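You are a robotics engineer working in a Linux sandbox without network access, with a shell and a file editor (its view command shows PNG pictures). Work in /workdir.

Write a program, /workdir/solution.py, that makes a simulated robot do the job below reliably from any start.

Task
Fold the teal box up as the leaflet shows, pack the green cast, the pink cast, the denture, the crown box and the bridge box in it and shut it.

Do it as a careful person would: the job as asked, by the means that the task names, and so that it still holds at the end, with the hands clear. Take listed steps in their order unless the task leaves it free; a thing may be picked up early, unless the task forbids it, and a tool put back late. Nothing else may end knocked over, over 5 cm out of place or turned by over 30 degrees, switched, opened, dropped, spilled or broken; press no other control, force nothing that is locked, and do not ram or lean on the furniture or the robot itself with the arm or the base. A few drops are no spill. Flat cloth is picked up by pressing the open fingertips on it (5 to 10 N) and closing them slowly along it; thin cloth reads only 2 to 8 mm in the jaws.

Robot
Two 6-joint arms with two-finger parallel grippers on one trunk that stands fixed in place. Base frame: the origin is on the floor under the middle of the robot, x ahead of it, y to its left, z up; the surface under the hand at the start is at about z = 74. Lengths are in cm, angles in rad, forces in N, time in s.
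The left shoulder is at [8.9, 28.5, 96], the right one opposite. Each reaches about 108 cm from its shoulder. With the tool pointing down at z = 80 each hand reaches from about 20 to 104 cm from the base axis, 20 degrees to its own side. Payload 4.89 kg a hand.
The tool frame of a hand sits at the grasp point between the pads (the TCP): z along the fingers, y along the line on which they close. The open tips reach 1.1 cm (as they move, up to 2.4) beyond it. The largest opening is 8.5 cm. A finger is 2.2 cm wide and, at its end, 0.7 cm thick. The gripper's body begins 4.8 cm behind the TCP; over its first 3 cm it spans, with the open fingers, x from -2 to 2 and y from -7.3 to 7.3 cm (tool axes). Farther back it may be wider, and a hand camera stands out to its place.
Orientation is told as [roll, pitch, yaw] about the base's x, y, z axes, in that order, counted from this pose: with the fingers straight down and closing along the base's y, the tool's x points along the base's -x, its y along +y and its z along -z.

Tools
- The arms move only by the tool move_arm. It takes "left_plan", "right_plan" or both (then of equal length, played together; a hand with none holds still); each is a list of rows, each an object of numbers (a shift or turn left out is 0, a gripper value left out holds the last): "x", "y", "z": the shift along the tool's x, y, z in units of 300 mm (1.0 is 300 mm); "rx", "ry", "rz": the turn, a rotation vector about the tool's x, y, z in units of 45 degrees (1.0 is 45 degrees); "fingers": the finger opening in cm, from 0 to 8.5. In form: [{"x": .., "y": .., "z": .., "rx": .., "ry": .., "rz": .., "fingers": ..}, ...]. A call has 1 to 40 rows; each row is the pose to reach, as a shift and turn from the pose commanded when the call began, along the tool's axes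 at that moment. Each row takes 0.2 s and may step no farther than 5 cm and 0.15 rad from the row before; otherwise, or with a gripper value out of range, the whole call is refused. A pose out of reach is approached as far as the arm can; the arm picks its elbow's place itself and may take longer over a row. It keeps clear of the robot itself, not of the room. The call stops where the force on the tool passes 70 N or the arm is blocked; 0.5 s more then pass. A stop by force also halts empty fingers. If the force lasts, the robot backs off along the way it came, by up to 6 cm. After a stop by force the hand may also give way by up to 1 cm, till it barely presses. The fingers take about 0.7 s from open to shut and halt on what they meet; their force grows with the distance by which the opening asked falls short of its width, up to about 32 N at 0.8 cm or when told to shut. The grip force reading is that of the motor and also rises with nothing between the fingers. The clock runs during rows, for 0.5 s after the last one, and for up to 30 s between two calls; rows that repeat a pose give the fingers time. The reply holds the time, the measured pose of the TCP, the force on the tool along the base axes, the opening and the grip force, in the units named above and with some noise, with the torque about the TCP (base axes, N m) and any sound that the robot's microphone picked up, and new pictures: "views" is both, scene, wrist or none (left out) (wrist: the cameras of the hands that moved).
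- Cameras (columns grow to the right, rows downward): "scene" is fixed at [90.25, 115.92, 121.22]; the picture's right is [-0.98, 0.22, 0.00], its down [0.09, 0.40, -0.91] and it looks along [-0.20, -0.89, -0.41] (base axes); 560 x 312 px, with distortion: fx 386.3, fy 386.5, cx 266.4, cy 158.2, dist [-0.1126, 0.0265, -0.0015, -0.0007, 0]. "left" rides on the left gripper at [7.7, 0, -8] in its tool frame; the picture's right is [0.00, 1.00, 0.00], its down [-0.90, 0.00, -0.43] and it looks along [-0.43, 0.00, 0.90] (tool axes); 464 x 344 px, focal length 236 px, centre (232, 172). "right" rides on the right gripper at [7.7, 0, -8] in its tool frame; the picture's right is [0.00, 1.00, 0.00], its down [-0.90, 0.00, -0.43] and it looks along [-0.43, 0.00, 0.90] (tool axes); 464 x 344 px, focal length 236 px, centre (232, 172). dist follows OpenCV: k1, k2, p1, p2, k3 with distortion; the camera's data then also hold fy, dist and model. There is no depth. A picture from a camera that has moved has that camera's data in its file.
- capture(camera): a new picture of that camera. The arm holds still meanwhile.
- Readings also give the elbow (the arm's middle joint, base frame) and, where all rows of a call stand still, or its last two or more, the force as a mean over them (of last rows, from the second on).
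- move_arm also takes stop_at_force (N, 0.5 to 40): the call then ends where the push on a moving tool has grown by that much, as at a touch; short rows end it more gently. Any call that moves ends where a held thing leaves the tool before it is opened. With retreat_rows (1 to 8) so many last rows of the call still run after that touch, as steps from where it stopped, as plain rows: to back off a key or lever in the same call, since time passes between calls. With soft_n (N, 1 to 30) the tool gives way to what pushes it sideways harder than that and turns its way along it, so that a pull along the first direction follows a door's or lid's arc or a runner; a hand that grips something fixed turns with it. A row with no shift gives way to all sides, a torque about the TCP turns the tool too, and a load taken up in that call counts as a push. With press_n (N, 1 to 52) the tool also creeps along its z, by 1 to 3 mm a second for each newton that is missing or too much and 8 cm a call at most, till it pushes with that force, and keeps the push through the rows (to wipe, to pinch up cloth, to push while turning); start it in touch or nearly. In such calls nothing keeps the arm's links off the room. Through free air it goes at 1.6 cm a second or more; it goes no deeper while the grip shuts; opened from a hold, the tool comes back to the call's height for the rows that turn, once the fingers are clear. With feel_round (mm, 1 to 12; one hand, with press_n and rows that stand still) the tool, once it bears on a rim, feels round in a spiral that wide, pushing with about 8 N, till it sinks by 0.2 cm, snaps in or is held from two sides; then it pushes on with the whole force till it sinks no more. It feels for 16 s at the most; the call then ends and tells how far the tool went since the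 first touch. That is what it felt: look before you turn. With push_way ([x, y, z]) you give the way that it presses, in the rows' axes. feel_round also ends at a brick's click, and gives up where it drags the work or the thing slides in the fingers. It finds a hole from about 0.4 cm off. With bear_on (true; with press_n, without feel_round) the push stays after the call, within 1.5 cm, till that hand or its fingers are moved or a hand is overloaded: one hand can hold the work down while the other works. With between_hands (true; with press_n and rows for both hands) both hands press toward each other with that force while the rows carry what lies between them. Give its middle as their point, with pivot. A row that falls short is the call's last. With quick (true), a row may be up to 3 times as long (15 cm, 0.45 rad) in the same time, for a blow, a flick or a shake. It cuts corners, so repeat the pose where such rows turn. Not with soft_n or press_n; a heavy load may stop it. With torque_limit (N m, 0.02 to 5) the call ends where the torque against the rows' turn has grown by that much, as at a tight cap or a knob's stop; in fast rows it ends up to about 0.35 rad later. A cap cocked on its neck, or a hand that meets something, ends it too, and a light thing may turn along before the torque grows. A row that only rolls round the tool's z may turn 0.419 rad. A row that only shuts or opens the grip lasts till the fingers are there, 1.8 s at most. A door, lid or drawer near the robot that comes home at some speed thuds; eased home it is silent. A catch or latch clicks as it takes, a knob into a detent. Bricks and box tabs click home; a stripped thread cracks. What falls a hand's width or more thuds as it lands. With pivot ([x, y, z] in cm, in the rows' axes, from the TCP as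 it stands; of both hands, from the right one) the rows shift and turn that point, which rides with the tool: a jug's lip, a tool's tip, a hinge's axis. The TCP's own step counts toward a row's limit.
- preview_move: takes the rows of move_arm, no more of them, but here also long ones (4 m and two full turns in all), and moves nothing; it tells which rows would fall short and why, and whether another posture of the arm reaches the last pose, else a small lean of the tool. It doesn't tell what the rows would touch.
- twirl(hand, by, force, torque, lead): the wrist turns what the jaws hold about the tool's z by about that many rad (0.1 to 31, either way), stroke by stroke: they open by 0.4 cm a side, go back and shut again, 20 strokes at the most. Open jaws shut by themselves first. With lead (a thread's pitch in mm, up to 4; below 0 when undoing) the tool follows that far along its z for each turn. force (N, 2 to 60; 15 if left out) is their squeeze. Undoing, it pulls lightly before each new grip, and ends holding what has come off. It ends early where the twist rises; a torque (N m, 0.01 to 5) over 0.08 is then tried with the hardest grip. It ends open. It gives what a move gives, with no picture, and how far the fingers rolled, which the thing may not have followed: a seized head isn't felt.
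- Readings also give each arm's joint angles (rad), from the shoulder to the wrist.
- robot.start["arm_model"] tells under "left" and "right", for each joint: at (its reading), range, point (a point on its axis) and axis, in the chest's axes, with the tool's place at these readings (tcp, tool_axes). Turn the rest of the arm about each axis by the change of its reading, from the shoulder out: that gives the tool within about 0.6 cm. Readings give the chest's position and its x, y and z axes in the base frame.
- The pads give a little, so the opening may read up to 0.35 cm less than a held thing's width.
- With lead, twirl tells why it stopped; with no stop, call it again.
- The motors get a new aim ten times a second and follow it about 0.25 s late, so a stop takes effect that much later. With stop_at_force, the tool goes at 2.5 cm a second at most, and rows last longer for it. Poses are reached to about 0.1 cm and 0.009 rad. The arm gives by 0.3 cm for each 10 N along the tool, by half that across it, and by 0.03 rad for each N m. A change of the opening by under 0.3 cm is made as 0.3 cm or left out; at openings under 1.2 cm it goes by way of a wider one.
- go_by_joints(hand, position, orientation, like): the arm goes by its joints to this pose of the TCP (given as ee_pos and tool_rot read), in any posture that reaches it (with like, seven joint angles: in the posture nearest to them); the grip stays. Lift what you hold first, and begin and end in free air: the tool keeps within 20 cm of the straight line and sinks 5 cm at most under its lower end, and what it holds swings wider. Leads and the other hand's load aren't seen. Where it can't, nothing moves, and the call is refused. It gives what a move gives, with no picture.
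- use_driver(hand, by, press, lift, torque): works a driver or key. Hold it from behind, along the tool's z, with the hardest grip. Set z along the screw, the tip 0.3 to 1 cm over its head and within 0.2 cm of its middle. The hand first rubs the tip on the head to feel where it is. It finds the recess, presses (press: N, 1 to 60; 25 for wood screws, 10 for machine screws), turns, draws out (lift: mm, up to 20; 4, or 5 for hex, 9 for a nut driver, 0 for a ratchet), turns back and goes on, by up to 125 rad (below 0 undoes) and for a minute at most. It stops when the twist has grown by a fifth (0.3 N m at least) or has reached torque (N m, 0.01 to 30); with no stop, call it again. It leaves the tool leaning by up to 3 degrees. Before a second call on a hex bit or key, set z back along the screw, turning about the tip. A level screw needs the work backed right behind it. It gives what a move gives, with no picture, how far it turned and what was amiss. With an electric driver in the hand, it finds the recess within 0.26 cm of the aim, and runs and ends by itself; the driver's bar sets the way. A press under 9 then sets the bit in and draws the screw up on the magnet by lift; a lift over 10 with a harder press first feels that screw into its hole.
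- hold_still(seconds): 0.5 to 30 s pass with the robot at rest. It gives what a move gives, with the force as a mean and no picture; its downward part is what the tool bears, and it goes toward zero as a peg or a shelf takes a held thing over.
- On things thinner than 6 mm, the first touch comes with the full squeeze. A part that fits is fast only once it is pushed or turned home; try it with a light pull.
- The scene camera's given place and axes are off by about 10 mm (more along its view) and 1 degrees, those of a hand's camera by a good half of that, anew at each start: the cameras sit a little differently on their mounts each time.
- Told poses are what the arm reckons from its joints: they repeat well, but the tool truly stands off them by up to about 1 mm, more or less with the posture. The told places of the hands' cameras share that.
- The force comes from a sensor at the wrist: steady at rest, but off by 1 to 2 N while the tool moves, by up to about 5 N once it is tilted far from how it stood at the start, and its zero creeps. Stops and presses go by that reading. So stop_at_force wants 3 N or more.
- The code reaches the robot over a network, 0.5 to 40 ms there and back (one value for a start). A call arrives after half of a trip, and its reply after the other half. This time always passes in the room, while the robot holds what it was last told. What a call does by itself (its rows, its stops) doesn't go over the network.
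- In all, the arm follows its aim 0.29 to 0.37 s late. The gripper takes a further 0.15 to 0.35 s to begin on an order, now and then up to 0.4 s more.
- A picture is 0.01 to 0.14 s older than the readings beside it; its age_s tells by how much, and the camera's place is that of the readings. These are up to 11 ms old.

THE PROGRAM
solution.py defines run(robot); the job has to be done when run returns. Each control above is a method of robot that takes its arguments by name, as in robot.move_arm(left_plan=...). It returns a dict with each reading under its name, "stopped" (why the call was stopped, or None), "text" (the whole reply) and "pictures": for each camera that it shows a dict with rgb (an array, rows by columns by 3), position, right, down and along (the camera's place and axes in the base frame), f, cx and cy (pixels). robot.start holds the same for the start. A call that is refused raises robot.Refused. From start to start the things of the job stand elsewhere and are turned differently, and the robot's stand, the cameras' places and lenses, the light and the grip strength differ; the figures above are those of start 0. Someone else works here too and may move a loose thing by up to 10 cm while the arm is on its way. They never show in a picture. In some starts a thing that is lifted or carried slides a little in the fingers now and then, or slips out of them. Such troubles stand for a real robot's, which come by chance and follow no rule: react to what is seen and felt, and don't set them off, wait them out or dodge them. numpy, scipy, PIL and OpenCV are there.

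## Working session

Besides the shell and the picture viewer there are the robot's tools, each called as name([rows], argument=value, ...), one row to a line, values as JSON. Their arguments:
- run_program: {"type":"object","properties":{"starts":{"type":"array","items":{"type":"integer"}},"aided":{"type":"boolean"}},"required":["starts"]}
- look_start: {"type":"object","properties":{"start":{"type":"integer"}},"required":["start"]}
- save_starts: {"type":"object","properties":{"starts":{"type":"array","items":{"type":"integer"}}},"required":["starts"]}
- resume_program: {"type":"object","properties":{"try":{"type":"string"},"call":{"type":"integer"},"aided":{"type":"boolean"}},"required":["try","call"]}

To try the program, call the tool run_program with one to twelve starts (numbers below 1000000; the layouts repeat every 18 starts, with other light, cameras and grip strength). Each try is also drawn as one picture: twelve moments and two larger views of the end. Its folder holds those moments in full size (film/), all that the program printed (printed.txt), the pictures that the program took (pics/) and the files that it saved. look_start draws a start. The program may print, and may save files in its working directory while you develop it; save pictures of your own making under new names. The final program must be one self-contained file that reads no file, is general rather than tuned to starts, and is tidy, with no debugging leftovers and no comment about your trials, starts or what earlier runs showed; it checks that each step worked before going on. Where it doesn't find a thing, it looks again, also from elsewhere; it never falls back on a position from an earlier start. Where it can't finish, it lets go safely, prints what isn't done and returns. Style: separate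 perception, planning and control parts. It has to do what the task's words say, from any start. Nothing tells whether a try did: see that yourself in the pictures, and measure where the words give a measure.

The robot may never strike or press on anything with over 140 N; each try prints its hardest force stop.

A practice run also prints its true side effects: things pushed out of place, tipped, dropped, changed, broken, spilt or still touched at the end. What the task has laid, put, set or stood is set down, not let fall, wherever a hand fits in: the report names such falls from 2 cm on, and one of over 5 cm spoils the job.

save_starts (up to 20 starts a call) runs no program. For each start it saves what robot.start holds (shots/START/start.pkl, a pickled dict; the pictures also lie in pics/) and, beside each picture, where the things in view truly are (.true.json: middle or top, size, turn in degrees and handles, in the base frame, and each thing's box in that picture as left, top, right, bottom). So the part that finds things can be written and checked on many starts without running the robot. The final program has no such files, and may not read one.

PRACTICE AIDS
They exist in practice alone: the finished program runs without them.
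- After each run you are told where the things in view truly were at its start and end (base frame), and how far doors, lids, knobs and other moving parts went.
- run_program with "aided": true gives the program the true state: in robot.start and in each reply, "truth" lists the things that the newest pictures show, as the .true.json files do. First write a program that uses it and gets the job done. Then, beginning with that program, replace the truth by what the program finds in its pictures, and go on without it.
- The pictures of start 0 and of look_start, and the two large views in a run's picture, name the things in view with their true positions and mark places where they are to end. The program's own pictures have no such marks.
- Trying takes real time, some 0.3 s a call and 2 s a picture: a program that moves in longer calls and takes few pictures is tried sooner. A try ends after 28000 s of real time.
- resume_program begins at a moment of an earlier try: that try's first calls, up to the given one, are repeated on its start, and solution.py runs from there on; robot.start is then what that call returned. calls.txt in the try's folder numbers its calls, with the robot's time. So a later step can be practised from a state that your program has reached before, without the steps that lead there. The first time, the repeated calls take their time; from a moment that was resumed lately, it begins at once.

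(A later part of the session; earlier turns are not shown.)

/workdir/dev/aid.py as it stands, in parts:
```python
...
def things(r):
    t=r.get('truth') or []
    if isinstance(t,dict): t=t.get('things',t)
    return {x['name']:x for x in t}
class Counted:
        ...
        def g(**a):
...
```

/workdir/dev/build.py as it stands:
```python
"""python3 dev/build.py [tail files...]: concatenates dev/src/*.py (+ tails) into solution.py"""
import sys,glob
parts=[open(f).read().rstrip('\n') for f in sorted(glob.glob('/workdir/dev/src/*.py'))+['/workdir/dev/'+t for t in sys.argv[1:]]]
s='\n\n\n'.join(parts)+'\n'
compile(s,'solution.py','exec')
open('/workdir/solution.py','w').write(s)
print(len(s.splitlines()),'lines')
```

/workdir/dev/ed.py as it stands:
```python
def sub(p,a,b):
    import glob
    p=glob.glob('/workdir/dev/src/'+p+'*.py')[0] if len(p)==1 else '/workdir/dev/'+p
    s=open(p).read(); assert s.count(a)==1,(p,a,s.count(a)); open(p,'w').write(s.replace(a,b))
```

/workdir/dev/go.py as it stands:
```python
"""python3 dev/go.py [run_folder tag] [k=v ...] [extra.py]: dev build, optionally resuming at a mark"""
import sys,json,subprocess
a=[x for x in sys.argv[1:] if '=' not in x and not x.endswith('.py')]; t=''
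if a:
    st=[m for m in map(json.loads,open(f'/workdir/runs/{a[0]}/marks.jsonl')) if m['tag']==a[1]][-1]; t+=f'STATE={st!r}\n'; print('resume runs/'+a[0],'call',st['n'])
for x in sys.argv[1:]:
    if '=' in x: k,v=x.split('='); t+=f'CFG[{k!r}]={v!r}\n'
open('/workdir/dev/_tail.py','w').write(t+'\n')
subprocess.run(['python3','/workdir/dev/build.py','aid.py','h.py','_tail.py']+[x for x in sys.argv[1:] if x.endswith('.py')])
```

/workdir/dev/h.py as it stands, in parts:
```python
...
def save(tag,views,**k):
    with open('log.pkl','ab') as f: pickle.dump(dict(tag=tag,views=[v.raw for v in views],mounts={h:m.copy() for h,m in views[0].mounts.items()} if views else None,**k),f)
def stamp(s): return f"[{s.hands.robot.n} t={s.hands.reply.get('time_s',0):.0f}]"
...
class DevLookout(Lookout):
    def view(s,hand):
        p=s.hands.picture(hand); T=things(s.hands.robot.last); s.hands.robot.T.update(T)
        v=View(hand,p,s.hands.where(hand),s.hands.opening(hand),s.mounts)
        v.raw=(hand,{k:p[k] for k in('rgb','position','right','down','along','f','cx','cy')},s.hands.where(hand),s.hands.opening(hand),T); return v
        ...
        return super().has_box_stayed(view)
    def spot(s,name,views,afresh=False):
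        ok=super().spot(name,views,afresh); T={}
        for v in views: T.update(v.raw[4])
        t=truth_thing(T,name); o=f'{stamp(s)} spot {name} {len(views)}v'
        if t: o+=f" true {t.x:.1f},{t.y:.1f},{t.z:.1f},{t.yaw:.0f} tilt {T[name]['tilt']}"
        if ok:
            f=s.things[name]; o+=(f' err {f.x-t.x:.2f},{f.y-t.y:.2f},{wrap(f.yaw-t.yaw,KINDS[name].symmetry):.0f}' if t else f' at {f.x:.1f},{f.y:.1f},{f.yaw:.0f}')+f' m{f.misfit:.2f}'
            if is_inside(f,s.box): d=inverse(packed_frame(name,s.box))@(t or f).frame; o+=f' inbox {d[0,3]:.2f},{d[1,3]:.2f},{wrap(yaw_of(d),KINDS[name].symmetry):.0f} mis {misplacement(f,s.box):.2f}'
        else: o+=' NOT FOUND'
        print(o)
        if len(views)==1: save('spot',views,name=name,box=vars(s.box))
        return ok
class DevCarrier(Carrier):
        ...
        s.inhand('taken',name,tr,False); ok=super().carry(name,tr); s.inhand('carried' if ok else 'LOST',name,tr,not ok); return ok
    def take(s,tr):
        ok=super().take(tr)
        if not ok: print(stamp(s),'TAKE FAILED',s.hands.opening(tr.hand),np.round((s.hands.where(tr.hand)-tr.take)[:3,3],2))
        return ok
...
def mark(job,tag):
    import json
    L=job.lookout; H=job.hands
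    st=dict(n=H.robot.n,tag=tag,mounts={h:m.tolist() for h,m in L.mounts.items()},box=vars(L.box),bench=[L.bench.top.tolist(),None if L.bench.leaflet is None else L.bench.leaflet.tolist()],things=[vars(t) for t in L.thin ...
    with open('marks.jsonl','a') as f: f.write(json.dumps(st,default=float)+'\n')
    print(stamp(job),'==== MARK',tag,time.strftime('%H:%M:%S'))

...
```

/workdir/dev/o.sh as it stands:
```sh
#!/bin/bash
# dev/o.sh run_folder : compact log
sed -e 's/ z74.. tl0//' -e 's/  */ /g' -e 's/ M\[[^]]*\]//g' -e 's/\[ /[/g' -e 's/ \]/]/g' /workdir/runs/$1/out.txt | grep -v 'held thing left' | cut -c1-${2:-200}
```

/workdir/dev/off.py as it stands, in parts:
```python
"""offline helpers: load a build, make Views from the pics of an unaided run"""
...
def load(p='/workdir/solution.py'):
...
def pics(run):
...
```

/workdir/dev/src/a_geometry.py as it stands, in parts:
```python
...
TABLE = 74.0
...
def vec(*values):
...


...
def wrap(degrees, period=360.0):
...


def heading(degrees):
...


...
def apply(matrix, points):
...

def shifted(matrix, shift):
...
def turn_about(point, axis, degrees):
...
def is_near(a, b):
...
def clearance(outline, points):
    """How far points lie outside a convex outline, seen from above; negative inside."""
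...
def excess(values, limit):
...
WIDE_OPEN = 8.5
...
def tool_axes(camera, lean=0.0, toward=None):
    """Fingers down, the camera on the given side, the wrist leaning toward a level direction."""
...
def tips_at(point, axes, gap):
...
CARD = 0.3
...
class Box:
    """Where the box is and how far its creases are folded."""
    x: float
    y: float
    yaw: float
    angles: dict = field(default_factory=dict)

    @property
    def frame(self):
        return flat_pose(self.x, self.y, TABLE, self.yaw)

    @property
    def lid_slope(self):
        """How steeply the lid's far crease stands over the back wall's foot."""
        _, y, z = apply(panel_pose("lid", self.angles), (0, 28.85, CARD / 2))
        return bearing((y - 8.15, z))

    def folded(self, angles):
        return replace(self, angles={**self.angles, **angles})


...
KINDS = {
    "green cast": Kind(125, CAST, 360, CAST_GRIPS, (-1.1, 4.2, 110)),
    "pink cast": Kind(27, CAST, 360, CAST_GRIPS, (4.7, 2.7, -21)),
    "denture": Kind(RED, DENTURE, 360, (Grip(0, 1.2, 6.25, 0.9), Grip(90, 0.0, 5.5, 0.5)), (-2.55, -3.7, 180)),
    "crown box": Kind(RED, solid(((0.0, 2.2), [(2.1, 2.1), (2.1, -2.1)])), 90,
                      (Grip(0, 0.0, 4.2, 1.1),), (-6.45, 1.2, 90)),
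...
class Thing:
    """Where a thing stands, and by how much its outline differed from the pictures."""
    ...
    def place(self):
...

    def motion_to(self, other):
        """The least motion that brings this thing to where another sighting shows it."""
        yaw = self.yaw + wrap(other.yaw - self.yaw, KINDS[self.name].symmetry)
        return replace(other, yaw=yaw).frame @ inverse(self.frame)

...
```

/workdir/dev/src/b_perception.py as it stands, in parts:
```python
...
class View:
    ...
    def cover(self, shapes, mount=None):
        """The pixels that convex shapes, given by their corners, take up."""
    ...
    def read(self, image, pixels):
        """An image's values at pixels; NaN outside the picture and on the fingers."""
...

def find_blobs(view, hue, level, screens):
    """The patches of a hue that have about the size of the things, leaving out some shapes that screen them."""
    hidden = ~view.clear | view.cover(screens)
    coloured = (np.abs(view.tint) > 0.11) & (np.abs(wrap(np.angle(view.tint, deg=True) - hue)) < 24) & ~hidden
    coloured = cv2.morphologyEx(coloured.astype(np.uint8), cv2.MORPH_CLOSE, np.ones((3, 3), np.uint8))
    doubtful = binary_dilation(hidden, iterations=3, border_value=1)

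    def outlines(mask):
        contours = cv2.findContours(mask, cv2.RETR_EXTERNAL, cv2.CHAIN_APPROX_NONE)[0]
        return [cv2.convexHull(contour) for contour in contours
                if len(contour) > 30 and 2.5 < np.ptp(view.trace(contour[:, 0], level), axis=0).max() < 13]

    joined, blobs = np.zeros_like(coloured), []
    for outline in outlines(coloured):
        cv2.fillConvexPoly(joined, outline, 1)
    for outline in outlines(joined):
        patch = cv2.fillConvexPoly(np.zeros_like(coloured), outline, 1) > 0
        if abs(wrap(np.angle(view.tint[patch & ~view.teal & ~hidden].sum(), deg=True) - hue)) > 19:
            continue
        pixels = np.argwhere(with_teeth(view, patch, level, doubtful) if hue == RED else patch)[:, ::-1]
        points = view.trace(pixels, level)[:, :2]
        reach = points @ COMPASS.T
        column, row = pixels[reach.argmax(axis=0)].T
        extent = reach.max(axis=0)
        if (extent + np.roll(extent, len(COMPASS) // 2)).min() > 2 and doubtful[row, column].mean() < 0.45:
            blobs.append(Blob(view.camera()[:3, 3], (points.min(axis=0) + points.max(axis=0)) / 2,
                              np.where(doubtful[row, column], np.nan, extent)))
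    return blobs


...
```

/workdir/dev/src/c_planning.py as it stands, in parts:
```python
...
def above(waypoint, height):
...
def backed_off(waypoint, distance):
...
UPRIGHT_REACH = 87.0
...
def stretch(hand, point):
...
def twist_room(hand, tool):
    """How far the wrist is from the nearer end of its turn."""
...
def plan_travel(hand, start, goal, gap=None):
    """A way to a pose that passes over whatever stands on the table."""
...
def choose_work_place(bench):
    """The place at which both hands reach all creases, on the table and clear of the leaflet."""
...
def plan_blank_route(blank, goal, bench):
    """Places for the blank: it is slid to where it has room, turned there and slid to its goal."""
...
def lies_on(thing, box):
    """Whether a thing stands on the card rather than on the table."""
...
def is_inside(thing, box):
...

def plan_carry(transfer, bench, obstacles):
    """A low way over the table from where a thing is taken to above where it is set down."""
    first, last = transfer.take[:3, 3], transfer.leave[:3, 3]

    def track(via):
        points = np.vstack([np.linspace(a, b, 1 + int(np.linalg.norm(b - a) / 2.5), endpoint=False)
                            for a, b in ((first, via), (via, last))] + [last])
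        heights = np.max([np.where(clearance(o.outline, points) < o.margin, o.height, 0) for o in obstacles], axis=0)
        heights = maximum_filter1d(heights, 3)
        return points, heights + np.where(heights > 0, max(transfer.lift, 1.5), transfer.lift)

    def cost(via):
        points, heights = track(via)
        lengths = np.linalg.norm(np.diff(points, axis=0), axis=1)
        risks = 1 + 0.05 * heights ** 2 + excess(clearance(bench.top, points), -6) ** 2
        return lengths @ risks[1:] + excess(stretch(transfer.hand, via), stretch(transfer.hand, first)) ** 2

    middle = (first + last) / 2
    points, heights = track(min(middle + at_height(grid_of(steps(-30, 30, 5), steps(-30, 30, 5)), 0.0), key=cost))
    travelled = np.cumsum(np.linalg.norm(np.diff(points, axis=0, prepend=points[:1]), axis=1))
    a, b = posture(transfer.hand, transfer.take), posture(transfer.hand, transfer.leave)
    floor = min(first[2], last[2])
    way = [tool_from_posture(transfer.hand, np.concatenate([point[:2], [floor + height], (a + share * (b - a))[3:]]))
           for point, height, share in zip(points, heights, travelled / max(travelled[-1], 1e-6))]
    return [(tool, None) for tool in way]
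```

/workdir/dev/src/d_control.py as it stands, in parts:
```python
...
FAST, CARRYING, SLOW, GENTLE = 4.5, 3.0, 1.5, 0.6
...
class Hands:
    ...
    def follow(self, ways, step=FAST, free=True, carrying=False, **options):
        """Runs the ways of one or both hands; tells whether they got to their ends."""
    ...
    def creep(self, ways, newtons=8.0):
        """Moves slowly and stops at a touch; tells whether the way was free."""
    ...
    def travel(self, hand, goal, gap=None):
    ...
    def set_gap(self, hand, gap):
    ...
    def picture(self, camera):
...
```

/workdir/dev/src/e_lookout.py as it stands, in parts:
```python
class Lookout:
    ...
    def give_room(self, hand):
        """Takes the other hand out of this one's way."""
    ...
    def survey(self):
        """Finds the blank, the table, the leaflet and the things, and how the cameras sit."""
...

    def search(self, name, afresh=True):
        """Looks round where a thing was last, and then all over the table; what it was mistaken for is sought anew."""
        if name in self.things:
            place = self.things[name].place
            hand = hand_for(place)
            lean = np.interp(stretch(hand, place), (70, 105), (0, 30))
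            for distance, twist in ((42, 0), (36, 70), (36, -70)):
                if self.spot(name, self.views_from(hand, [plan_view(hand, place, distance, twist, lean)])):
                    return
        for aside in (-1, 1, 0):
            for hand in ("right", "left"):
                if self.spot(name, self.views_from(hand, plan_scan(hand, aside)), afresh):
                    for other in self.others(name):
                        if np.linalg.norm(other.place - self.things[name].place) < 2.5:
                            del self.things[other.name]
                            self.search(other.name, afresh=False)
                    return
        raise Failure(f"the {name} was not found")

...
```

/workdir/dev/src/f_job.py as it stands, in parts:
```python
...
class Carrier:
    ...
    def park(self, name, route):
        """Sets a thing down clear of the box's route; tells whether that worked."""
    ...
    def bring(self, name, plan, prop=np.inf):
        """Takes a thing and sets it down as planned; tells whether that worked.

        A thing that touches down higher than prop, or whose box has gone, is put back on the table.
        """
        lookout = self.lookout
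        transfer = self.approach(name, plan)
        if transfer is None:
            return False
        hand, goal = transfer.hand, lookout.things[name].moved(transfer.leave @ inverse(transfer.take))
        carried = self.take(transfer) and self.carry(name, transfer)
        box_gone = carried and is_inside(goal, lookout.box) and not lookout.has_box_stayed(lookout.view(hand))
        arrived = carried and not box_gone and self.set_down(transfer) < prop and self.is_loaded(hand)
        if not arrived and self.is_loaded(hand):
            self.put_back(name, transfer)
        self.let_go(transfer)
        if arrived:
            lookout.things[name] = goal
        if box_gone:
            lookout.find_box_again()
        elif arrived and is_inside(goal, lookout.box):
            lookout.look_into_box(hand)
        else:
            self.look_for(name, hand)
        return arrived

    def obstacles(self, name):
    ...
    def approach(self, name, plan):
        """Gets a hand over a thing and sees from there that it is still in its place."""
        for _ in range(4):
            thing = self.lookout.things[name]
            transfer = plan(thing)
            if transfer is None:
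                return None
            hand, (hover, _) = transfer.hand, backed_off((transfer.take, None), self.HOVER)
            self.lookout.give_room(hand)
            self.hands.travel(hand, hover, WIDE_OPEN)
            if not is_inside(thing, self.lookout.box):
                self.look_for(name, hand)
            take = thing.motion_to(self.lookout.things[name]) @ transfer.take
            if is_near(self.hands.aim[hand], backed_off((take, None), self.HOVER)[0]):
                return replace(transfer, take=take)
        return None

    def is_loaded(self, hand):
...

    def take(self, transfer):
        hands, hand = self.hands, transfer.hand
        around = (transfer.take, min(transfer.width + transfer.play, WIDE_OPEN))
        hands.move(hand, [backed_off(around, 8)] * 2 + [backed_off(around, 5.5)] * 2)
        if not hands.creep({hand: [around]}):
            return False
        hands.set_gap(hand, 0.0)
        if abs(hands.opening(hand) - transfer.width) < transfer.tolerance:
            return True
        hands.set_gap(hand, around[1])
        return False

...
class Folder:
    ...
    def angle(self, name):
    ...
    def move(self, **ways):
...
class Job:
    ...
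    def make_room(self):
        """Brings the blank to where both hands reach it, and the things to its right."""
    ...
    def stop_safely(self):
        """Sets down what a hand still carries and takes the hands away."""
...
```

```bash
cd /workdir/dev; cat > x3.py <<'E'
exec(open('ed.py').read())
sub('b','''def find_blobs(view, hue, level, screens):
    """The patches of a hue that have about the size of the things, leaving out some shapes that screen them."""
    hidden = ~view.clear | view.cover(screens)
    coloured = (np.abs(view.tint) > 0.11) & (np.abs(wrap(np.angle(view.tint, deg=True) - hue)) < 24) & ~hidden
    coloured = cv2.morphologyEx(coloured.astype(np.uint8), cv2.MORPH_CLOSE, np.ones((3, 3), np.uint8))
''','''def has_hue(view, hue):
    return (np.abs(view.tint) > 0.11) & (np.abs(wrap(np.angle(view.tint, deg=True) - hue)) < 24)


def share_seen(view, thing):
    """How much of the outline that a thing should have in a view shows its colour."""
    return has_hue(view, KINDS[thing.name].hue)[view.cover([thing.corners]) & view.clear].mean()


def find_blobs(view, hue, level, screens):
    """The patches of a hue that have about the size of the things, leaving out some shapes that screen them."""
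    hidden = ~view.clear | view.cover(screens)
    coloured = (has_hue(view, hue) & ~hidden).astype(np.uint8)
    coloured = cv2.morphologyEx(coloured, cv2.MORPH_CLOSE, np.ones((3, 3), np.uint8))
''')
sub('a','''    def motion_to(self, other):''','''    @property
    def on_edge(self):
        """Seen from close by, a thing that doesn't lie flat fits its outline badly."""
        return self.misfit > 0.25

    def motion_to(self, other):''')
sub('c','''def plan_carry(transfer, bench, obstacles):''','''def plan_toppling(hand, thing, direction, bench, obstacles):
    """The fingers sweep across a thing toward its freer side, too high to touch it unless it stands on edge."""
    def lack_of_room(ahead):
        ends = thing.place + np.outer((-5.5, 7), ahead)
        lacks = [excess(o.margin, clearance(o.outline, ends)) for o in obstacles if o.height > CARD]
        return (np.sum(lacks) + 3 * excess(clearance(bench.top, ends[1]), -4)
                + 3 * excess(stretch(hand, ends[0]), UPRIGHT_REACH))

    ahead = min((heading(direction), -heading(direction)), key=lack_of_room)
    ways = [[(tips_at(thing.place + along * ahead + height * Z, tool_axes(camera), 1.5), 1.5)
             for along, height in ((-5.5, 9), (-5.5, 3.1), (3.5, 3.1))] for camera in (ahead, -ahead)]
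    return max(ways, key=lambda way: twist_room(hand, way[0][0]))


def plan_carry(transfer, bench, obstacles):''')
sub('e','''    def search(self, name, afresh=True):''','''    def has_gone(self, name, hand):
        """Whether a thing on the table is missing between a hand's open fingers."""
        thing = self.things[name]
        return not lies_on(thing, self.box) and share_seen(self.view(hand), thing) < 0.1

    def search(self, name, afresh=True):''')
sub('f','carried = self.take(transfer) and','carried = self.take(name, transfer) and')
sub('f','''    def take(self, transfer):''','''    def take(self, name, transfer):''')
sub('f','''        if not hands.creep({hand: [around]}):
            return False
        hands.set_gap(hand, 0.0)''','''        if not hands.creep({hand: [around]}) or self.lookout.has_gone(name, hand):
            return False
        hands.set_gap(hand, 0.0)''')
sub('f','''        """Gets a hand over a thing and sees from there that it is still in its place."""
        for _ in range(4):
            thing = self.lookout.things[name]
''','''        """Gets a hand over a thing and sees from there that it is still in its place and lies flat."""
        sweeps = [0, 90]
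        for _ in range(8):
            thing = self.lookout.things[name]
''')
sub('f','''            take = thing.motion_to(self.lookout.things[name]) @ transfer.take
            if is_near(self.hands.aim[hand], backed_off((take, None), self.HOVER)[0]):
                return replace(transfer, take=take)
        return None
''','''            seen = self.lookout.things[name]
            take = thing.motion_to(seen) @ transfer.take
            if not is_near(self.hands.aim[hand], backed_off((take, None), self.HOVER)[0]):
                continue
            within_reach = stretch(hand, seen.place) < UPRIGHT_REACH and not is_inside(seen, self.lookout.box)
            if not (seen.on_edge and within_reach and sweeps):
                return replace(transfer, take=take)
            self.topple(hand, seen, seen.yaw + sweeps.pop())
        return None

    def topple(self, hand, thing, direction):
        way = plan_toppling(hand, thing, direction, self.lookout.bench, self.obstacles(thing.name))
        if self.hands.follow({hand: plan_travel(hand, self.hands.aim[hand], *way[0])}):
            self.hands.creep({hand: way[1:]})
            self.hands.follow({hand: [above((self.hands.aim[hand], None), 8)]})
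''')
sub('h.py','''    def take(s,tr):
        ok=super().take(tr)''','''    def topple(s,hand,thing,direction):
        super().topple(hand,thing,direction); print(stamp(s),'TOPPLE',thing.name,f'{direction:.0f}',s.hands.reply['stopped'])
    def take(s,name,tr):
        ok=super().take(name,tr)''')
sub('h.py','''    def spot(s,name,views,afresh=False):''','''    def has_gone(s,name,hand):
        s.kept=[]; old=s.view; s.view=lambda h:(s.kept.append(old(h)),s.kept[-1])[1]
        try: g=super().has_gone(name,hand)
        finally: del s.view
        if s.kept: print(stamp(s),f'  share {name} {share_seen(s.kept[0],s.things[name]):.2f}','GONE' if g else ''); save('share',s.kept,thing=vars(s.things[name]))
        return g
    def spot(s,name,views,afresh=False):''')
E
python3 x3.py; grep -n 'def clearance' -A8 src/a_geometry.py
cat > v7.py <<'E'
# on-edge practice: stand each thing on edge, then park it
import random
def main(job,tag):
    C=job.carrier; H=job.hands; L=job.lookout
    L.survey(); goal=choose_work_place(L.bench); route=plan_blank_route(L.box,goal,L.bench)
    job.make_room(); mark(job,'room'); route=[L.box]
    for name in KINDS:
      try:
        th=L.things[name]; g=random.choice(KINDS[name].grips); sg=random.choice((-1,1)); hand='right'
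        L.give_room(hand)
        opts=[]
        for cam in (-90,90):
            c=heading(th.yaw+g.across+cam)
            p=apply(th.frame,vec(0,g.offset,1.4))
            a=tips_at(p,tool_axes(c,-25),g.width)
            low=min(apply(turn_about(p,a[:3,1],75*s),th.corners)[:,2].min() for s in(1,))
            for s in (1,-1):
                M=turn_about(p,a[:3,1],72*s); b=M@a
                if b[2,2]<-.5 and b[2,0]>0:
                    dz=TABLE+.15-apply(M,th.corners)[:,2].min(); opts.append((min(twist_room(hand,a),twist_room(hand,b))+random.uniform(0,60),a,shifted(b,dz*Z)))
        _,a,b=max(opts,key=lambda o:o[0])
        H.travel(hand,backed_off((a,None),9)[0],WIDE_OPEN); H.move(hand,[(a,None)],SLOW); H.set_gap(hand,0.0)
        H.move(hand,[(shifted(a,5*Z),None),(shifted(b,3*Z),None)],SLOW); H.creep({hand:[(b,None)]},4); H.set_gap(hand,WIDE_OPEN)
        H.move(hand,[backed_off((H.aim[hand],None),9),(shifted(backed_off((H.aim[hand],None),9)[0],8*Z),None)])
        H.picture(hand); t=things(H.robot.last).get(name); print('STOOD',name,'across',g.across,t and (t['centre'],t['tilt']))
        ok=C.park(name,route); t=things(H.robot.last).get(name); print('RESULT',name,ok,t and t['tilt'])
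      except Failure as e: print('Trouble RESULT',name,e); job.stop_safely()
E
cd ..; python3 dev/go.py v7.py
```

```text
143:def clearance(outline, points):
144-    """How far points lie outside a convex outline, seen from above; negative inside."""
145-    sides = np.roll(outline, -1, axis=0) - outline
146-    offsets = np.asarray(points, float)[..., None, :2] - outline
147-    depth = ((offsets[..., 0] * sides[:, 1] - offsets[..., 1] * sides[:, 0]) / np.hypot(*sides.T)).max(axis=-1)
148-    shares = np.clip((offsets * sides).sum(axis=-1) / (sides ** 2).sum(axis=1), 0, 1)
149-    return np.where(depth > 0, np.linalg.norm(offsets - shares[..., None] * sides, axis=-1).min(axis=-1), depth)
150-
151-
2525 lines
```

run_program(starts=[200,201,202,203,204,205], aided=true)

```text
start 200: the program ran to its end; ended at 392 s after 209 calls; force stops 0; side effects: none; picture: runs/073_start200/film.png
truly, at the start (base frame, cm): teal box middle [81.5, 36.2, 74.1], turned 167.0 degrees; green cast middle [107.4, 47.9, 75.3], turned 115.0 degrees; teal box inside top [81.4, 36.0, 74.3], turned 167.0 degrees; pink cast middle [101.0, 66.1, 75.3], turned -6.0 degrees; denture middle [59.1, 0.6, 75.0], turned 17.0 degrees; crown box middle [80.6, -10.5, 75.1], turned 133.0 degrees; bridge box middle [43.9, 4.3, 75.1], turned 37.0 degrees; teal box right front ear middle [71.8, 49.5, 74.1], turned to -0.0 degrees (shut 90.0, open 0.0); teal box right side middle [69.4, 39.0, 74.1], turned to 0.0 degrees (shut 90.0, open 0.0); teal box right back ear middle [66.9, 28.5, 74.1], turned to 0.0 degrees (shut 90.0, open 0.0); teal box lid flap middle [74.4, 5.7, 74.1], turned to 0.0 degrees (shut 90.0, open 0.0); teal box right lid wing middle [65.5, 17.6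, 74.1], turned to 0.0 degrees (shut 90.0, open 0.0); teal box front wall middle [83.9, 46.8, 74.1], turned to -0.0 degrees (shut 90.0, open 0.0); teal box wall top middle [84.6, 49.8, 74.1], turned to -0.0 degrees (shut 90.0, open 0.0); teal box inner wall middle [85.3, 52.8, 74.1], turned to -0.0 degrees (shut 90.0, open 0.0); teal box lid middle [76.6, 15.4, 74.1], turned to 0.0 degrees (shut 90.0, open 0.0)
truly, at the end (base frame, cm): teal box middle [52.6, 4.0, 74.2], turned -60.0 degrees; green cast middle [67.1, -19.0, 75.3], turned 50.0 degrees; teal box inside top [52.8, 4.1, 74.3], turned -60.0 degrees; pink cast middle [56.1, -22.2, 75.3], turned -80.0 degrees; denture middle [70.1, -35.9, 75.0], turned 119.0 degrees; crown box middle [79.0, -30.0, 75.1], turned 120.0 degrees; bridge box middle [85.0, -20.9, 75.1], turned 30.0 degrees; teal box right side middle [58.8, -6.8, 74.1], turned to -0.0 degrees (shut 90.0, open 0.0); teal box right back ear middle [68.1, -1.5, 74.2], turned to 0.2 degrees (shut 90.0, open 0.0); teal box right front ear middle [49.4, -12.1, 74.2], turned to 0.2 degrees (shut 90.0, open 0.0); teal box back wall middle [62.1, 9.4, 74.2], turned to -0.0 degrees (shut 90.0, open 0.0); teal box right lid wing middle [77.1, 4.9, 74.2], turned to 0.1 degrees (shut 90.0, open 0.0); teal box front wall middle [43.1, -1.4, 74.2], turned to 0.0 degrees (shut 90.0, open 0.0); teal box wall top middle [40.5, -3.0, 74.2], turned to 0.0 degrees (shut 90.0, open 0.0); teal box inner wall middle [37.8, -4.5, 74.2], turned to -0.0 degrees (shut 90.0, open 0.0); teal box lid middle [71.2, 14.6, 74.1], turned to -0.0 degrees (shut 90.0, open 0.0)
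truly, parts that move: teal box right front ear turns from 90 (shut) to 0 (open) degrees: -0 at the start, -0 to 0.2 on the way, 0.2 at the end; teal box right side turns from 90 (shut) to 0 (open) degrees: 0 at the start, 0 to 0.1 on the way, -0 at the end; teal box right back ear turns from 90 (shut) to 0 (open) degrees: 0 at the start, 0 to 0.2 on the way, 0.2 at the end; teal box lid flap turns from 90 (shut) to 0 (open) degrees: 0 at the start, 0 to 0 on the way, 0 at the end; teal box right lid wing turns from 90 (shut) to 0 (open) degrees: 0 at the start, 0 to 0.1 on the way, 0.1 at the end; teal box front wall turns from 90 (shut) to 0 (open) degrees: -0 at the start, -0 to -0 on the way, 0 at the end; teal box wall top turns from 90 (shut) to 0 (open) degrees: -0 at the start, -0 to 0.1 on the way, 0 at the end; teal box inner wall turns from 90 (shut) to 0 (open) degrees: -0 at the start, -0 to -0 on the way, -0 at the end

start 201: the program ran to its end; ended at 365 s after 181 calls; force stops 0; side effects: none; picture: runs/073_start201/film.png
truly, at the start (base frame, cm): teal box middle [78.9, 26.2, 74.1], turned -40.0 degrees; green cast middle [110.9, 46.4, 75.3], turned 27.0 degrees; teal box inside top [79.0, 26.3, 74.3], turned -40.0 degrees; pink cast middle [104.7, 57.2, 75.3], turned -163.0 degrees; denture middle [59.4, -16.8, 75.0], turned 34.0 degrees; crown box middle [47.0, -1.3, 75.1], turned -102.0 degrees; bridge box middle [51.7, 16.2, 75.1], turned -173.0 degrees; teal box left front ear middle [62.5, 25.8, 74.1], turned to -0.0 degrees (shut 90.0, open 0.0); teal box left side middle [69.3, 34.1, 74.1], turned to 0.0 degrees (shut 90.0, open 0.0); teal box left back ear middle [76.2, 42.4, 74.1], turned to 0.0 degrees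 (shut 90.0, open 0.0); teal box inner wall middle [68.0, 13.0, 74.1], turned to -0.0 degrees (shut 90.0, open 0.0); teal box front wall middle [71.9, 17.7, 74.1], turned to -0.0 degrees (shut 90.0, open 0.0); teal box wall top middle [69.9, 15.4, 74.1], turned to -0.0 degrees (shut 90.0, open 0.0); teal box left lid wing middle [84.0, 50.1, 74.1], turned to 0.0 degrees (shut 90.0, open 0.0); teal box back wall middle [85.8, 34.6, 74.1], turned to -0.0 degrees (shut 90.0, open 0.0); teal box right front ear middle [81.6, 10.0, 74.1], turned to -0.0 degrees (shut 90.0, open 0.0)
truly, at the end (base frame, cm): teal box middle [53.0, -1.3, 74.2], turned -60.0 degrees; teal box inside top [53.2, -1.3, 74.3], turned -60.0 degrees; pink cast middle [57.0, -27.0, 75.3], turned -81.0 degrees; denture middle [67.1, -26.0, 75.0], turned 120.0 degrees; crown box middle [78.0, -29.1, 75.1], turned -150.0 degrees; bridge box middle [69.0, -37.0, 75.1], turned -150.0 degrees; teal box right side middle [59.3, -12.1, 74.2], turned to -0.0 degrees (shut 90.0, open 0.0); teal box right back ear middle [68.6, -6.7, 74.2], turned to 0.0 degrees (shut 90.0, open 0.0); teal box right front ear middle [50.0, -17.5, 74.2], turned to 0.0 degrees (shut 90.0, open 0.0); teal box back wall middle [62.5, 4.2, 74.2], turned to -0.0 degrees (shut 90.0, open 0.0); teal box right lid wing middle [77.5, -0.2, 74.2], turned to 0.1 degrees (shut 90.0, open 0.0); teal box front wall middle [43.6, -6.8, 74.2], turned to 0.0 degrees (shut 90.0, open 0.0); teal box wall top middle [40.9, -8.4, 74.2], turned to -0.0 degrees (shut 90.0, open 0.0); teal box inner wall middle [38.3, -9.9, 74.2], turned to -0.0 degrees (shut 90.0, open 0.0); teal box lid middle [71.5, 9.4, 74.1], turned to 0.0 degrees (shut 90.0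, open 0.0); leaflet middle [95.3, -4.2, 87.3], turned -132.0 degrees
truly, parts that move: teal box left front ear turns from 90 (shut) to 0 (open) degrees: -0 at the start, -0 to -0 on the way, 0 at the end; teal box left side turns from 90 (shut) to 0 (open) degrees: 0 at the start, 0 to 0 on the way, -0 at the end; teal box left back ear turns from 90 (shut) to 0 (open) degrees: 0 at the start, 0 to 0 on the way, 0 at the end; teal box inner wall turns from 90 (shut) to 0 (open) degrees: -0 at the start, -0 to -0 on the way, -0 at the end; teal box front wall turns from 90 (shut) to 0 (open) degrees: -0 at the start, -0 to -0 on the way, 0 at the end; teal box wall top turns from 90 (shut) to 0 (open) degrees: -0 at the start, -0 to -0 on the way, -0 at the end; teal box left lid wing turns from 90 (shut) to 0 (open) degrees: 0 at the start, 0 to 0.1 on the way, 0.1 at the end; teal box back wall turns from 90 (shut) to 0 (open) degrees: -0 at the start, -0 to -0 on the way, -0 at the end

start 202: the program ran to its end; ended at 365 s after 178 calls; force stops 0; side effects: none; picture: runs/073_start202/film.png
truly, at the start (base frame, cm): teal box middle [72.3, 25.7, 74.1], turned -42.0 degrees; green cast middle [95.4, 56.3, 75.3], turned -20.0 degrees; teal box inside top [72.4, 25.9, 74.3], turned -42.0 degrees; pink cast middle [105.8, 49.0, 75.3], turned 177.0 degrees; denture middle [65.8, -3.2, 75.0], turned -110.0 degrees; crown box middle [50.4, 3.0, 75.1], turned -1.0 degrees; bridge box middle [47.6, 11.2, 75.1], turned -110.0 degrees; teal box left side middle [63.1, 34.1, 74.1], turned to -0.0 degrees (shut 90.0, open 0.0); teal box left back ear middle [70.3, 42.0, 74.1], turned to 0.0 degrees (shut 90.0, open 0.0); teal box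 inner wall middle [60.8, 13.1, 74.1], turned to -0.0 degrees (shut 90.0, open 0.0); teal box wall top middle [62.9, 15.3, 74.1], turned to -0.0 degrees (shut 90.0, open 0.0); teal box left front ear middle [55.9, 26.1, 74.1], turned to -0.0 degrees (shut 90.0, open 0.0); teal box right front ear middle [74.3, 9.4, 74.1], turned to -0.0 degrees (shut 90.0, open 0.0); teal box front wall middle [65.0, 17.6, 74.1], turned to -0.0 degrees (shut 90.0, open 0.0); teal box left lid wing middle [78.5, 49.4, 74.1], turned to 0.0 degrees (shut 90.0, open 0.0); teal box back wall middle [79.6, 33.8, 74.1], turned to -0.0 degrees (shut 90.0, open 0.0)
truly, at the end (base frame, cm): teal box middle [53.0, 0.0, 74.2], turned -59.0 degrees; green cast middle [57.1, -25.9, 75.3], turned 50.0 degrees; teal box inside top [53.2, 0.1, 74.3], turned -59.0 degrees; denture middle [68.0, -24.9, 75.0], turned 120.0 degrees; crown box middle [79.0, -27.9, 75.1], turned -60.0 degrees; bridge box middle [70.0, -36.0, 75.1], turned -150.0 degrees; teal box right side middle [59.4, -10.7, 74.2], turned to 0.0 degrees (shut 90.0, open 0.0); teal box right back ear middle [68.6, -5.1, 74.2], turned to 0.1 degrees (shut 90.0, open 0.0); teal box right front ear middle [50.1, -16.2, 74.2], turned to 0.0 degrees (shut 90.0, open 0.0); teal box back wall middle [62.4, 5.6, 74.2], turned to -0.0 degrees (shut 90.0, open 0.0); teal box right lid wing middle [77.4, 1.4, 74.2], turned to 0.0 degrees (shut 90.0, open 0.0); teal box front wall middle [43.6, -5.6, 74.2], turned to 0.0 degrees (shut 90.0, open 0.0); teal box wall top middle [41.0, -7.2, 74.2], turned to 0.0 degrees (shut 90.0, open 0.0); teal box inner wall middle [38.4, -8.8, 74.2], turned to 0.0 degrees (shut 90.0, open 0.0); teal box lid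 middle [71.3, 10.9, 74.2], turned to -0.0 degrees (shut 90.0, open 0.0); teal box left side middle [46.6, 10.6, 74.2], turned to -0.0 degrees (shut 90.0, open 0.0)
truly, parts that move: teal box left side turns from 90 (shut) to 0 (open) degrees: -0 at the start, -0 to -0 on the way, -0 at the end; teal box left back ear turns from 90 (shut) to 0 (open) degrees: 0 at the start, 0 to 0 on the way, 0 at the end; teal box inner wall turns from 90 (shut) to 0 (open) degrees: -0 at the start, -0 to -0 on the way, 0 at the end; teal box wall top turns from 90 (shut) to 0 (open) degrees: -0 at the start, -0 to -0 on the way, 0 at the end; teal box left front ear turns from 90 (shut) to 0 (open) degrees: -0 at the start, -0 to -0 on the way, 0 at the end; teal box right front ear turns from 90 (shut) to 0 (open) degrees: -0 at the start, -0 to -0 on the way, 0 at the end; teal box front wall turns from 90 (shut) to 0 (open) degrees: -0 at the start, -0 to -0 on the way, 0 at the end; teal box left lid wing turns from 90 (shut) to 0 (open) degrees: 0 at the start, 0 to 0.1 on the way, 0.1 at the end

start 203: the program ran to its end; ended at 343 s after 170 calls; force stops 0; side effects: none; picture: runs/073_start203/film.png
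truly, at the start (base frame, cm): teal box middle [75.3, 18.6, 74.1], turned -29.0 degrees; green cast middle [103.9, 54.7, 75.3], turned -34.0 degrees; teal box inside top [75.4, 18.7, 74.3], turned -29.0 degrees; pink cast middle [107.3, 44.4, 75.3], turned -143.0 degrees; denture middle [69.1, -11.9, 75.0], turned -35.0 degrees; crown box middle [52.7, 10.1, 75.1], turned -156.0 degrees; bridge box middle [50.0, -2.8, 75.1], turned -149.0 degrees; teal box inner wall middle [66.9, 3.7, 74.1], turned to -0.0 degrees (shut 90.0, open 0.0); teal box wall top middle [68.4, 6.4, 74.1], turned to -0.0 degrees (shut 90.0, open 0.0); teal box left back ear middle [69.8, 34.0, 74.1], turned to 0.0 degrees (shut 90.0, open 0.0); teal box front wall middle [69.9, 9.0, 74.1], turned to -0.0 degrees (shut 90.0, open 0.0); teal box left lid wing middle [76.1, 43.0, 74.1], turned to 0.0 degrees (shut 90.0, open 0.0); teal box right front ear middle [80.8, 3.1, 74.1], turned to -0.0 degrees (shut 90.0, open 0.0); teal box left front ear middle [59.2, 15.3, 74.1], turned to -0.0 degrees (shut 90.0, open 0.0); teal box left side middle [64.5, 24.7, 74.1], turned to 0.0 degrees (shut 90.0, open 0.0); teal box back wall middle [80.7, 28.1, 74.1], turned to -0.0 degrees (shut 90.0, open 0.0)
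truly, at the end (base frame, cm): teal box middle [54.2, 0.0, 74.2], turned -55.0 degrees; green cast middle [59.0, -26.0, 75.3], turned 54.0 degrees; teal box inside top [54.3, 0.1, 74.3], turned -55.0 degrees; pink cast middle [81.0, -11.0, 75.3], turned -77.0 degrees; denture middle [77.1, -29.0, 75.0], turned 174.0 degrees; crown box middle [69.0, -37.0, 75.1], turned 124.0 degrees; bridge box middle [85.0, -21.0, 75.1], turned -146.0 degrees; teal box right side middle [61.3, -10.2, 74.2], turned to 0.0 degrees (shut 90.0, open 0.0); teal box right back ear middle [70.1, -4.1, 74.2], turned to 0.1 degrees (shut 90.0, open 0.0); teal box right front ear middle [52.4, -16.3, 74.2], turned to 0.0 degrees (shut 90.0, open 0.0); teal box back wall middle [63.1, 6.2, 74.2], turned to 0.0 degrees (shut 90.0, open 0.0); teal box right lid wing middle [78.4, 3.1, 74.2], turned to 0.0 degrees (shut 90.0, open 0.0); teal box front wall middle [45.2, -6.3, 74.2], turned to 0.0 degrees (shut 90.0, open 0.0); teal box wall top middle [42.7, -8.0, 74.2], turned to 0.0 degrees (shut 90.0, open 0.0); teal box inner wall middle [40.2, -9.8, 74.2], turned to 0.0 degrees (shut 90.0, open 0.0); teal box lid middle [71.7, 12.2, 74.2], turned to -0.0 degrees (shut 90.0, open 0.0)
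truly, parts that move: teal box inner wall turns from 90 (shut) to 0 (open) degrees: -0 at the start, -0 to -0 on the way, 0 at the end; teal box wall top turns from 90 (shut) to 0 (open) degrees: -0 at the start, -0 to -0 on the way, 0 at the end; teal box left back ear turns from 90 (shut) to 0 (open) degrees: 0 at the start, 0 to 0 on the way, 0 at the end; teal box front wall turns from 90 (shut) to 0 (open) degrees: -0 at the start, -0 to -0 on the way, 0 at the end; teal box left lid wing turns from 90 (shut) to 0 (open) degrees: 0 at the start, 0 to 0.1 on the way, 0.1 at the end; teal box right front ear turns from 90 (shut) to 0 (open) degrees: -0 at the start, -0 to -0 on the way, 0 at the end; teal box left front ear turns from 90 (shut) to 0 (open) degrees: -0 at the start, -0 to -0 on the way, 0 at the end; teal box left side turns from 90 (shut) to 0 (open) degrees: 0 at the start, 0 to 0 on the way, 0 at the end

start 204: the program ran to its end; ended at 395 s after 211 calls; force stops 0; side effects: none; picture: runs/073_start204/film.png
truly, at the start (base frame, cm): teal box middle [83.1, 30.0, 74.1], turned 148.0 degrees; green cast middle [111.5, 49.6, 75.3], turned 36.0 degrees; teal box inside top [83.1, 29.9, 74.3], turned 148.0 degrees; pink cast middle [106.8, 60.3, 75.3], turned 71.0 degrees; denture middle [64.3, -11.4, 75.0], turned 49.0 degrees; crown box middle [45.4, 8.5, 75.1], turned 133.0 degrees; bridge box middle [48.6, -0.4, 75.1], turned 35.0 degrees; teal box lid flap middle [66.8, 3.4, 74.1], turned to 0.0 degrees (shut 90.0, open 0.0); teal box lid middle [72.0, 11.9, 74.1], turned to 0.0 degrees (shut 90.0, open 0.0); teal box right side middle [72.6, 36.5, 74.1], turned to 0.0 degrees (shut 90.0, open 0.0);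 teal box left lid wing middle [81.4, 5.6, 74.1], turned to 0.0 degrees (shut 90.0, open 0.0); teal box right front ear middle [78.2, 45.7, 74.1], turned to -0.0 degrees (shut 90.0, open 0.0); teal box right back ear middle [66.9, 27.4, 74.1], turned to 0.0 degrees (shut 90.0, open 0.0); teal box right lid wing middle [62.2, 17.5, 74.1], turned to 0.0 degrees (shut 90.0, open 0.0); teal box back wall middle [77.4, 20.7, 74.1], turned to -0.0 degrees (shut 90.0, open 0.0); teal box left back ear middle [88.1, 14.4, 74.1], turned to 0.0 degrees (shut 90.0, open 0.0)
truly, at the end (base frame, cm): teal box middle [54.0, -0.2, 74.2], turned -54.0 degrees; green cast middle [74.1, -21.9, 75.3], turned 55.0 degrees; teal box inside top [54.1, -0.1, 74.3], turned -54.0 degrees; pink cast middle [59.0, -26.0, 75.3], turned -76.0 degrees; denture middle [80.0, -31.0, 75.0], turned 124.0 degrees; crown box middle [84.9, -21.1, 75.1], turned 34.0 degrees; bridge box middle [70.1, -35.9, 75.1], turned 34.0 degrees; teal box right side middle [61.4, -10.2, 74.2], turned to -0.0 degrees (shut 90.0, open 0.0); teal box right back ear middle [70.0, -3.8, 74.2], turned to 0.2 degrees (shut 90.0, open 0.0); teal box right front ear middle [52.7, -16.5, 74.2], turned to 0.1 degrees (shut 90.0, open 0.0); teal box back wall middle [62.8, 6.3, 74.2], turned to -0.0 degrees (shut 90.0, open 0.0); teal box right lid wing middle [78.1, 3.6, 74.2], turned to 0.2 degrees (shut 90.0, open 0.0); teal box front wall middle [45.2, -6.6, 74.2], turned to 0.0 degrees (shut 90.0, open 0.0); teal box wall top middle [42.7, -8.5, 74.2], turned to 0.1 degrees (shut 90.0, open 0.0); teal box inner wall middle [40.3, -10.3, 74.2], turned to 0.0 degrees (shut 90.0, open 0.0); teal box lid middle [71.1, 12.5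, 74.2], turned to 0.0 degrees (shut 90.0, open 0.0)
truly, parts that move: teal box lid flap turns from 90 (shut) to 0 (open) degrees: 0 at the start, 0 to 0 on the way, 0 at the end; teal box lid turns from 90 (shut) to 0 (open) degrees: 0 at the start, 0 to 0 on the way, 0 at the end; teal box right side turns from 90 (shut) to 0 (open) degrees: 0 at the start, 0 to 0.1 on the way, -0 at the end; teal box left lid wing turns from 90 (shut) to 0 (open) degrees: 0 at the start, 0 to 0.1 on the way, 0.1 at the end; teal box right front ear turns from 90 (shut) to 0 (open) degrees: -0 at the start, -0 to 0.1 on the way, 0.1 at the end; teal box right back ear turns from 90 (shut) to 0 (open) degrees: 0 at the start, 0 to 0.2 on the way, 0.2 at the end; teal box right lid wing turns from 90 (shut) to 0 (open) degrees: 0 at the start, 0 to 0.2 on the way, 0.2 at the end; teal box back wall turns from 90 (shut) to 0 (open) degrees: -0 at the start, -0 to -0 on the way, -0 at the end

start 205: the program ran to its end; ended at 337 s after 160 calls; force stops 0; side effects: none; picture: runs/073_start205/film.png
truly, at the start (base frame, cm): teal box middle [73.6, 23.9, 74.1], turned -64.0 degrees; green cast middle [97.5, 57.7, 75.3], turned 9.0 degrees; teal box inside top [73.7, 24.0, 74.3], turned -64.0 degrees; pink cast middle [105.0, 49.7, 75.3], turned -164.0 degrees; denture middle [50.1, -5.4, 75.0], turned 131.0 degrees; crown box middle [48.4, 13.1, 75.1], turned -121.0 degrees; bridge box middle [62.7, -3.7, 75.1], turned -34.0 degrees; teal box left side middle [68.2, 35.1, 74.1], turned to 0.0 degrees (shut 90.0, open 0.0); teal box left back ear middle [77.9, 39.7, 74.1], turned to 0.0 degrees (shut 90.0, open 0.0); teal box left front ear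 middle [58.5, 30.4, 74.1], turned to -0.0 degrees (shut 90.0, open 0.0); teal box right front ear middle [69.2, 8.1, 74.1], turned to -0.0 degrees (shut 90.0, open 0.0); teal box inner wall middle [58.2, 16.5, 74.1], turned to -0.0 degrees (shut 90.0, open 0.0); teal box wall top middle [60.9, 17.8, 74.1], turned to -0.0 degrees (shut 90.0, open 0.0); teal box front wall middle [63.7, 19.2, 74.1], turned to -0.0 degrees (shut 90.0, open 0.0); teal box left lid wing middle [88.2, 43.5, 74.1], turned to 0.0 degrees (shut 90.0, open 0.0); teal box back wall middle [83.4, 28.6, 74.1], turned to -0.0 degrees (shut 90.0, open 0.0)
truly, at the end (base frame, cm): teal box middle [53.8, -0.2, 74.2], turned -55.0 degrees; green cast middle [59.0, -26.1, 75.3], turned 54.0 degrees; teal box inside top [53.9, -0.1, 74.3], turned -55.0 degrees; pink cast middle [81.0, -10.9, 75.3], turned -77.0 degrees; denture middle [85.0, -21.1, 75.0], turned 124.0 degrees; crown box middle [69.0, -36.9, 75.1], turned -146.0 degrees; bridge box middle [77.0, -29.9, 75.1], turned 34.0 degrees; teal box right side middle [60.9, -10.4, 74.2], turned to 0.0 degrees (shut 90.0, open 0.0); teal box right back ear middle [69.7, -4.3, 74.2], turned to 0.1 degrees (shut 90.0, open 0.0); teal box right front ear middle [52.0, -16.6, 74.2], turned to 0.0 degrees (shut 90.0, open 0.0); teal box back wall middle [62.8, 6.0, 74.2], turned to -0.0 degrees (shut 90.0, open 0.0); teal box right lid wing middle [78.1, 2.8, 74.2], turned to 0.0 degrees (shut 90.0, open 0.0); teal box front wall middle [44.8, -6.5, 74.2], turned to 0.0 degrees (shut 90.0, open 0.0); teal box wall top middle [42.3, -8.2, 74.2], turned to 0.0 degrees (shut 90.0, open 0.0); teal box inner wall middle [39.8, -10.0, 74.2], turned to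 0.0 degrees (shut 90.0, open 0.0); teal box lid middle [71.3, 11.9, 74.1], turned to 0.0 degrees (shut 90.0, open 0.0)
truly, parts that move: teal box left side turns from 90 (shut) to 0 (open) degrees: 0 at the start, 0 to 0.2 on the way, -0 at the end; teal box left back ear turns from 90 (shut) to 0 (open) degrees: 0 at the start, 0 to 0.1 on the way, 0 at the end; teal box left front ear turns from 90 (shut) to 0 (open) degrees: -0 at the start, -0 to -0 on the way, 0 at the end; teal box right front ear turns from 90 (shut) to 0 (open) degrees: -0 at the start, -0 to -0 on the way, 0 at the end; teal box inner wall turns from 90 (shut) to 0 (open) degrees: -0 at the start, -0 to -0 on the way, 0 at the end; teal box wall top turns from 90 (shut) to 0 (open) degrees: -0 at the start, -0 to -0 on the way, 0 at the end; teal box front wall turns from 90 (shut) to 0 (open) degrees: -0 at the start, -0 to -0 on the way, 0 at the end; teal box left lid wing turns from 90 (shut) to 0 (open) degrees: 0 at the start, 0 to 0 on the way, 0 at the end
```

```bash
cd /workdir; for d in runs/073_*; do echo == $d; dev/o.sh $(basename $d) 120 | sed -n '/MARK room/,$p' | grep -E 'STOOD|RESULT|TOPPLE|FAILED|NOT FOUND|Error|GONE' ; done; cat runs/073_*/out.txt | grep share | python3 -c "
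import sys,re,collections,numpy as np
D=collections.defaultdict(list)
for l in sys.stdin:
    m=re.search(r'share (.*) (\d\.\d+|nan)',l); D[m[1]].append(float(m[2]))
for k in D: print(k,sorted(D[k]))"
```

```text
== runs/073_start200
ValueError: max() iterable argument is empty
== runs/073_start201
ValueError: max() iterable argument is empty
== runs/073_start202
ValueError: max() iterable argument is empty
== runs/073_start203
ValueError: max() iterable argument is empty
== runs/073_start204
ValueError: max() iterable argument is empty
== runs/073_start205
ValueError: max() iterable argument is empty
bridge box [0.51, 0.52, 0.53, 0.54, 0.55, 0.55]
denture [0.57, 0.6, 0.61, 0.63, 0.64, 0.64]
crown box [0.0, 0.6, 0.6, 0.62, 0.62, 0.62, 0.63]
pink cast [0.89, 0.9, 0.91, 0.92, 0.95, 0.97, 0.97, 0.98, 0.98, 0.98, 0.99, 0.99, 0.99, 0.99, 0.99]
green cast [0.94, 0.96, 0.97, 0.97, 0.97, 0.97, 0.97, 0.97, 0.97, 0.98, 0.98, 0.98, 0.98, 0.99]
```

```bash
cd /workdir; sed -i 's/tool_axes(c,-25)/tool_axes(c,25)/' dev/v7.py; python3 dev/go.py v7.py; cd dev; cat > x4.py <<'E'
from off import *
S=load(); globals().update(vars(S))
th=Thing('green cast',60,-25,74,50); g=KINDS[th.name].grips[0]
for cam in (-90,90):
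    c=heading(th.yaw+g.across+cam); p=apply(th.frame,vec(0,g.offset,1.4)); a=tips_at(p,tool_axes(c,25),g.width)
    for s in (1,-1):
        M=turn_about(p,a[:3,1],72*s); b=M@a; print(b[2,:3].round(2))
E
python3 x4.py
```

```text
2525 lines
[ 0.73  0.   -0.68]
[-0.99 -0.    0.12]
[ 0.73  0.   -0.68]
[-0.99 -0.    0.12]
```

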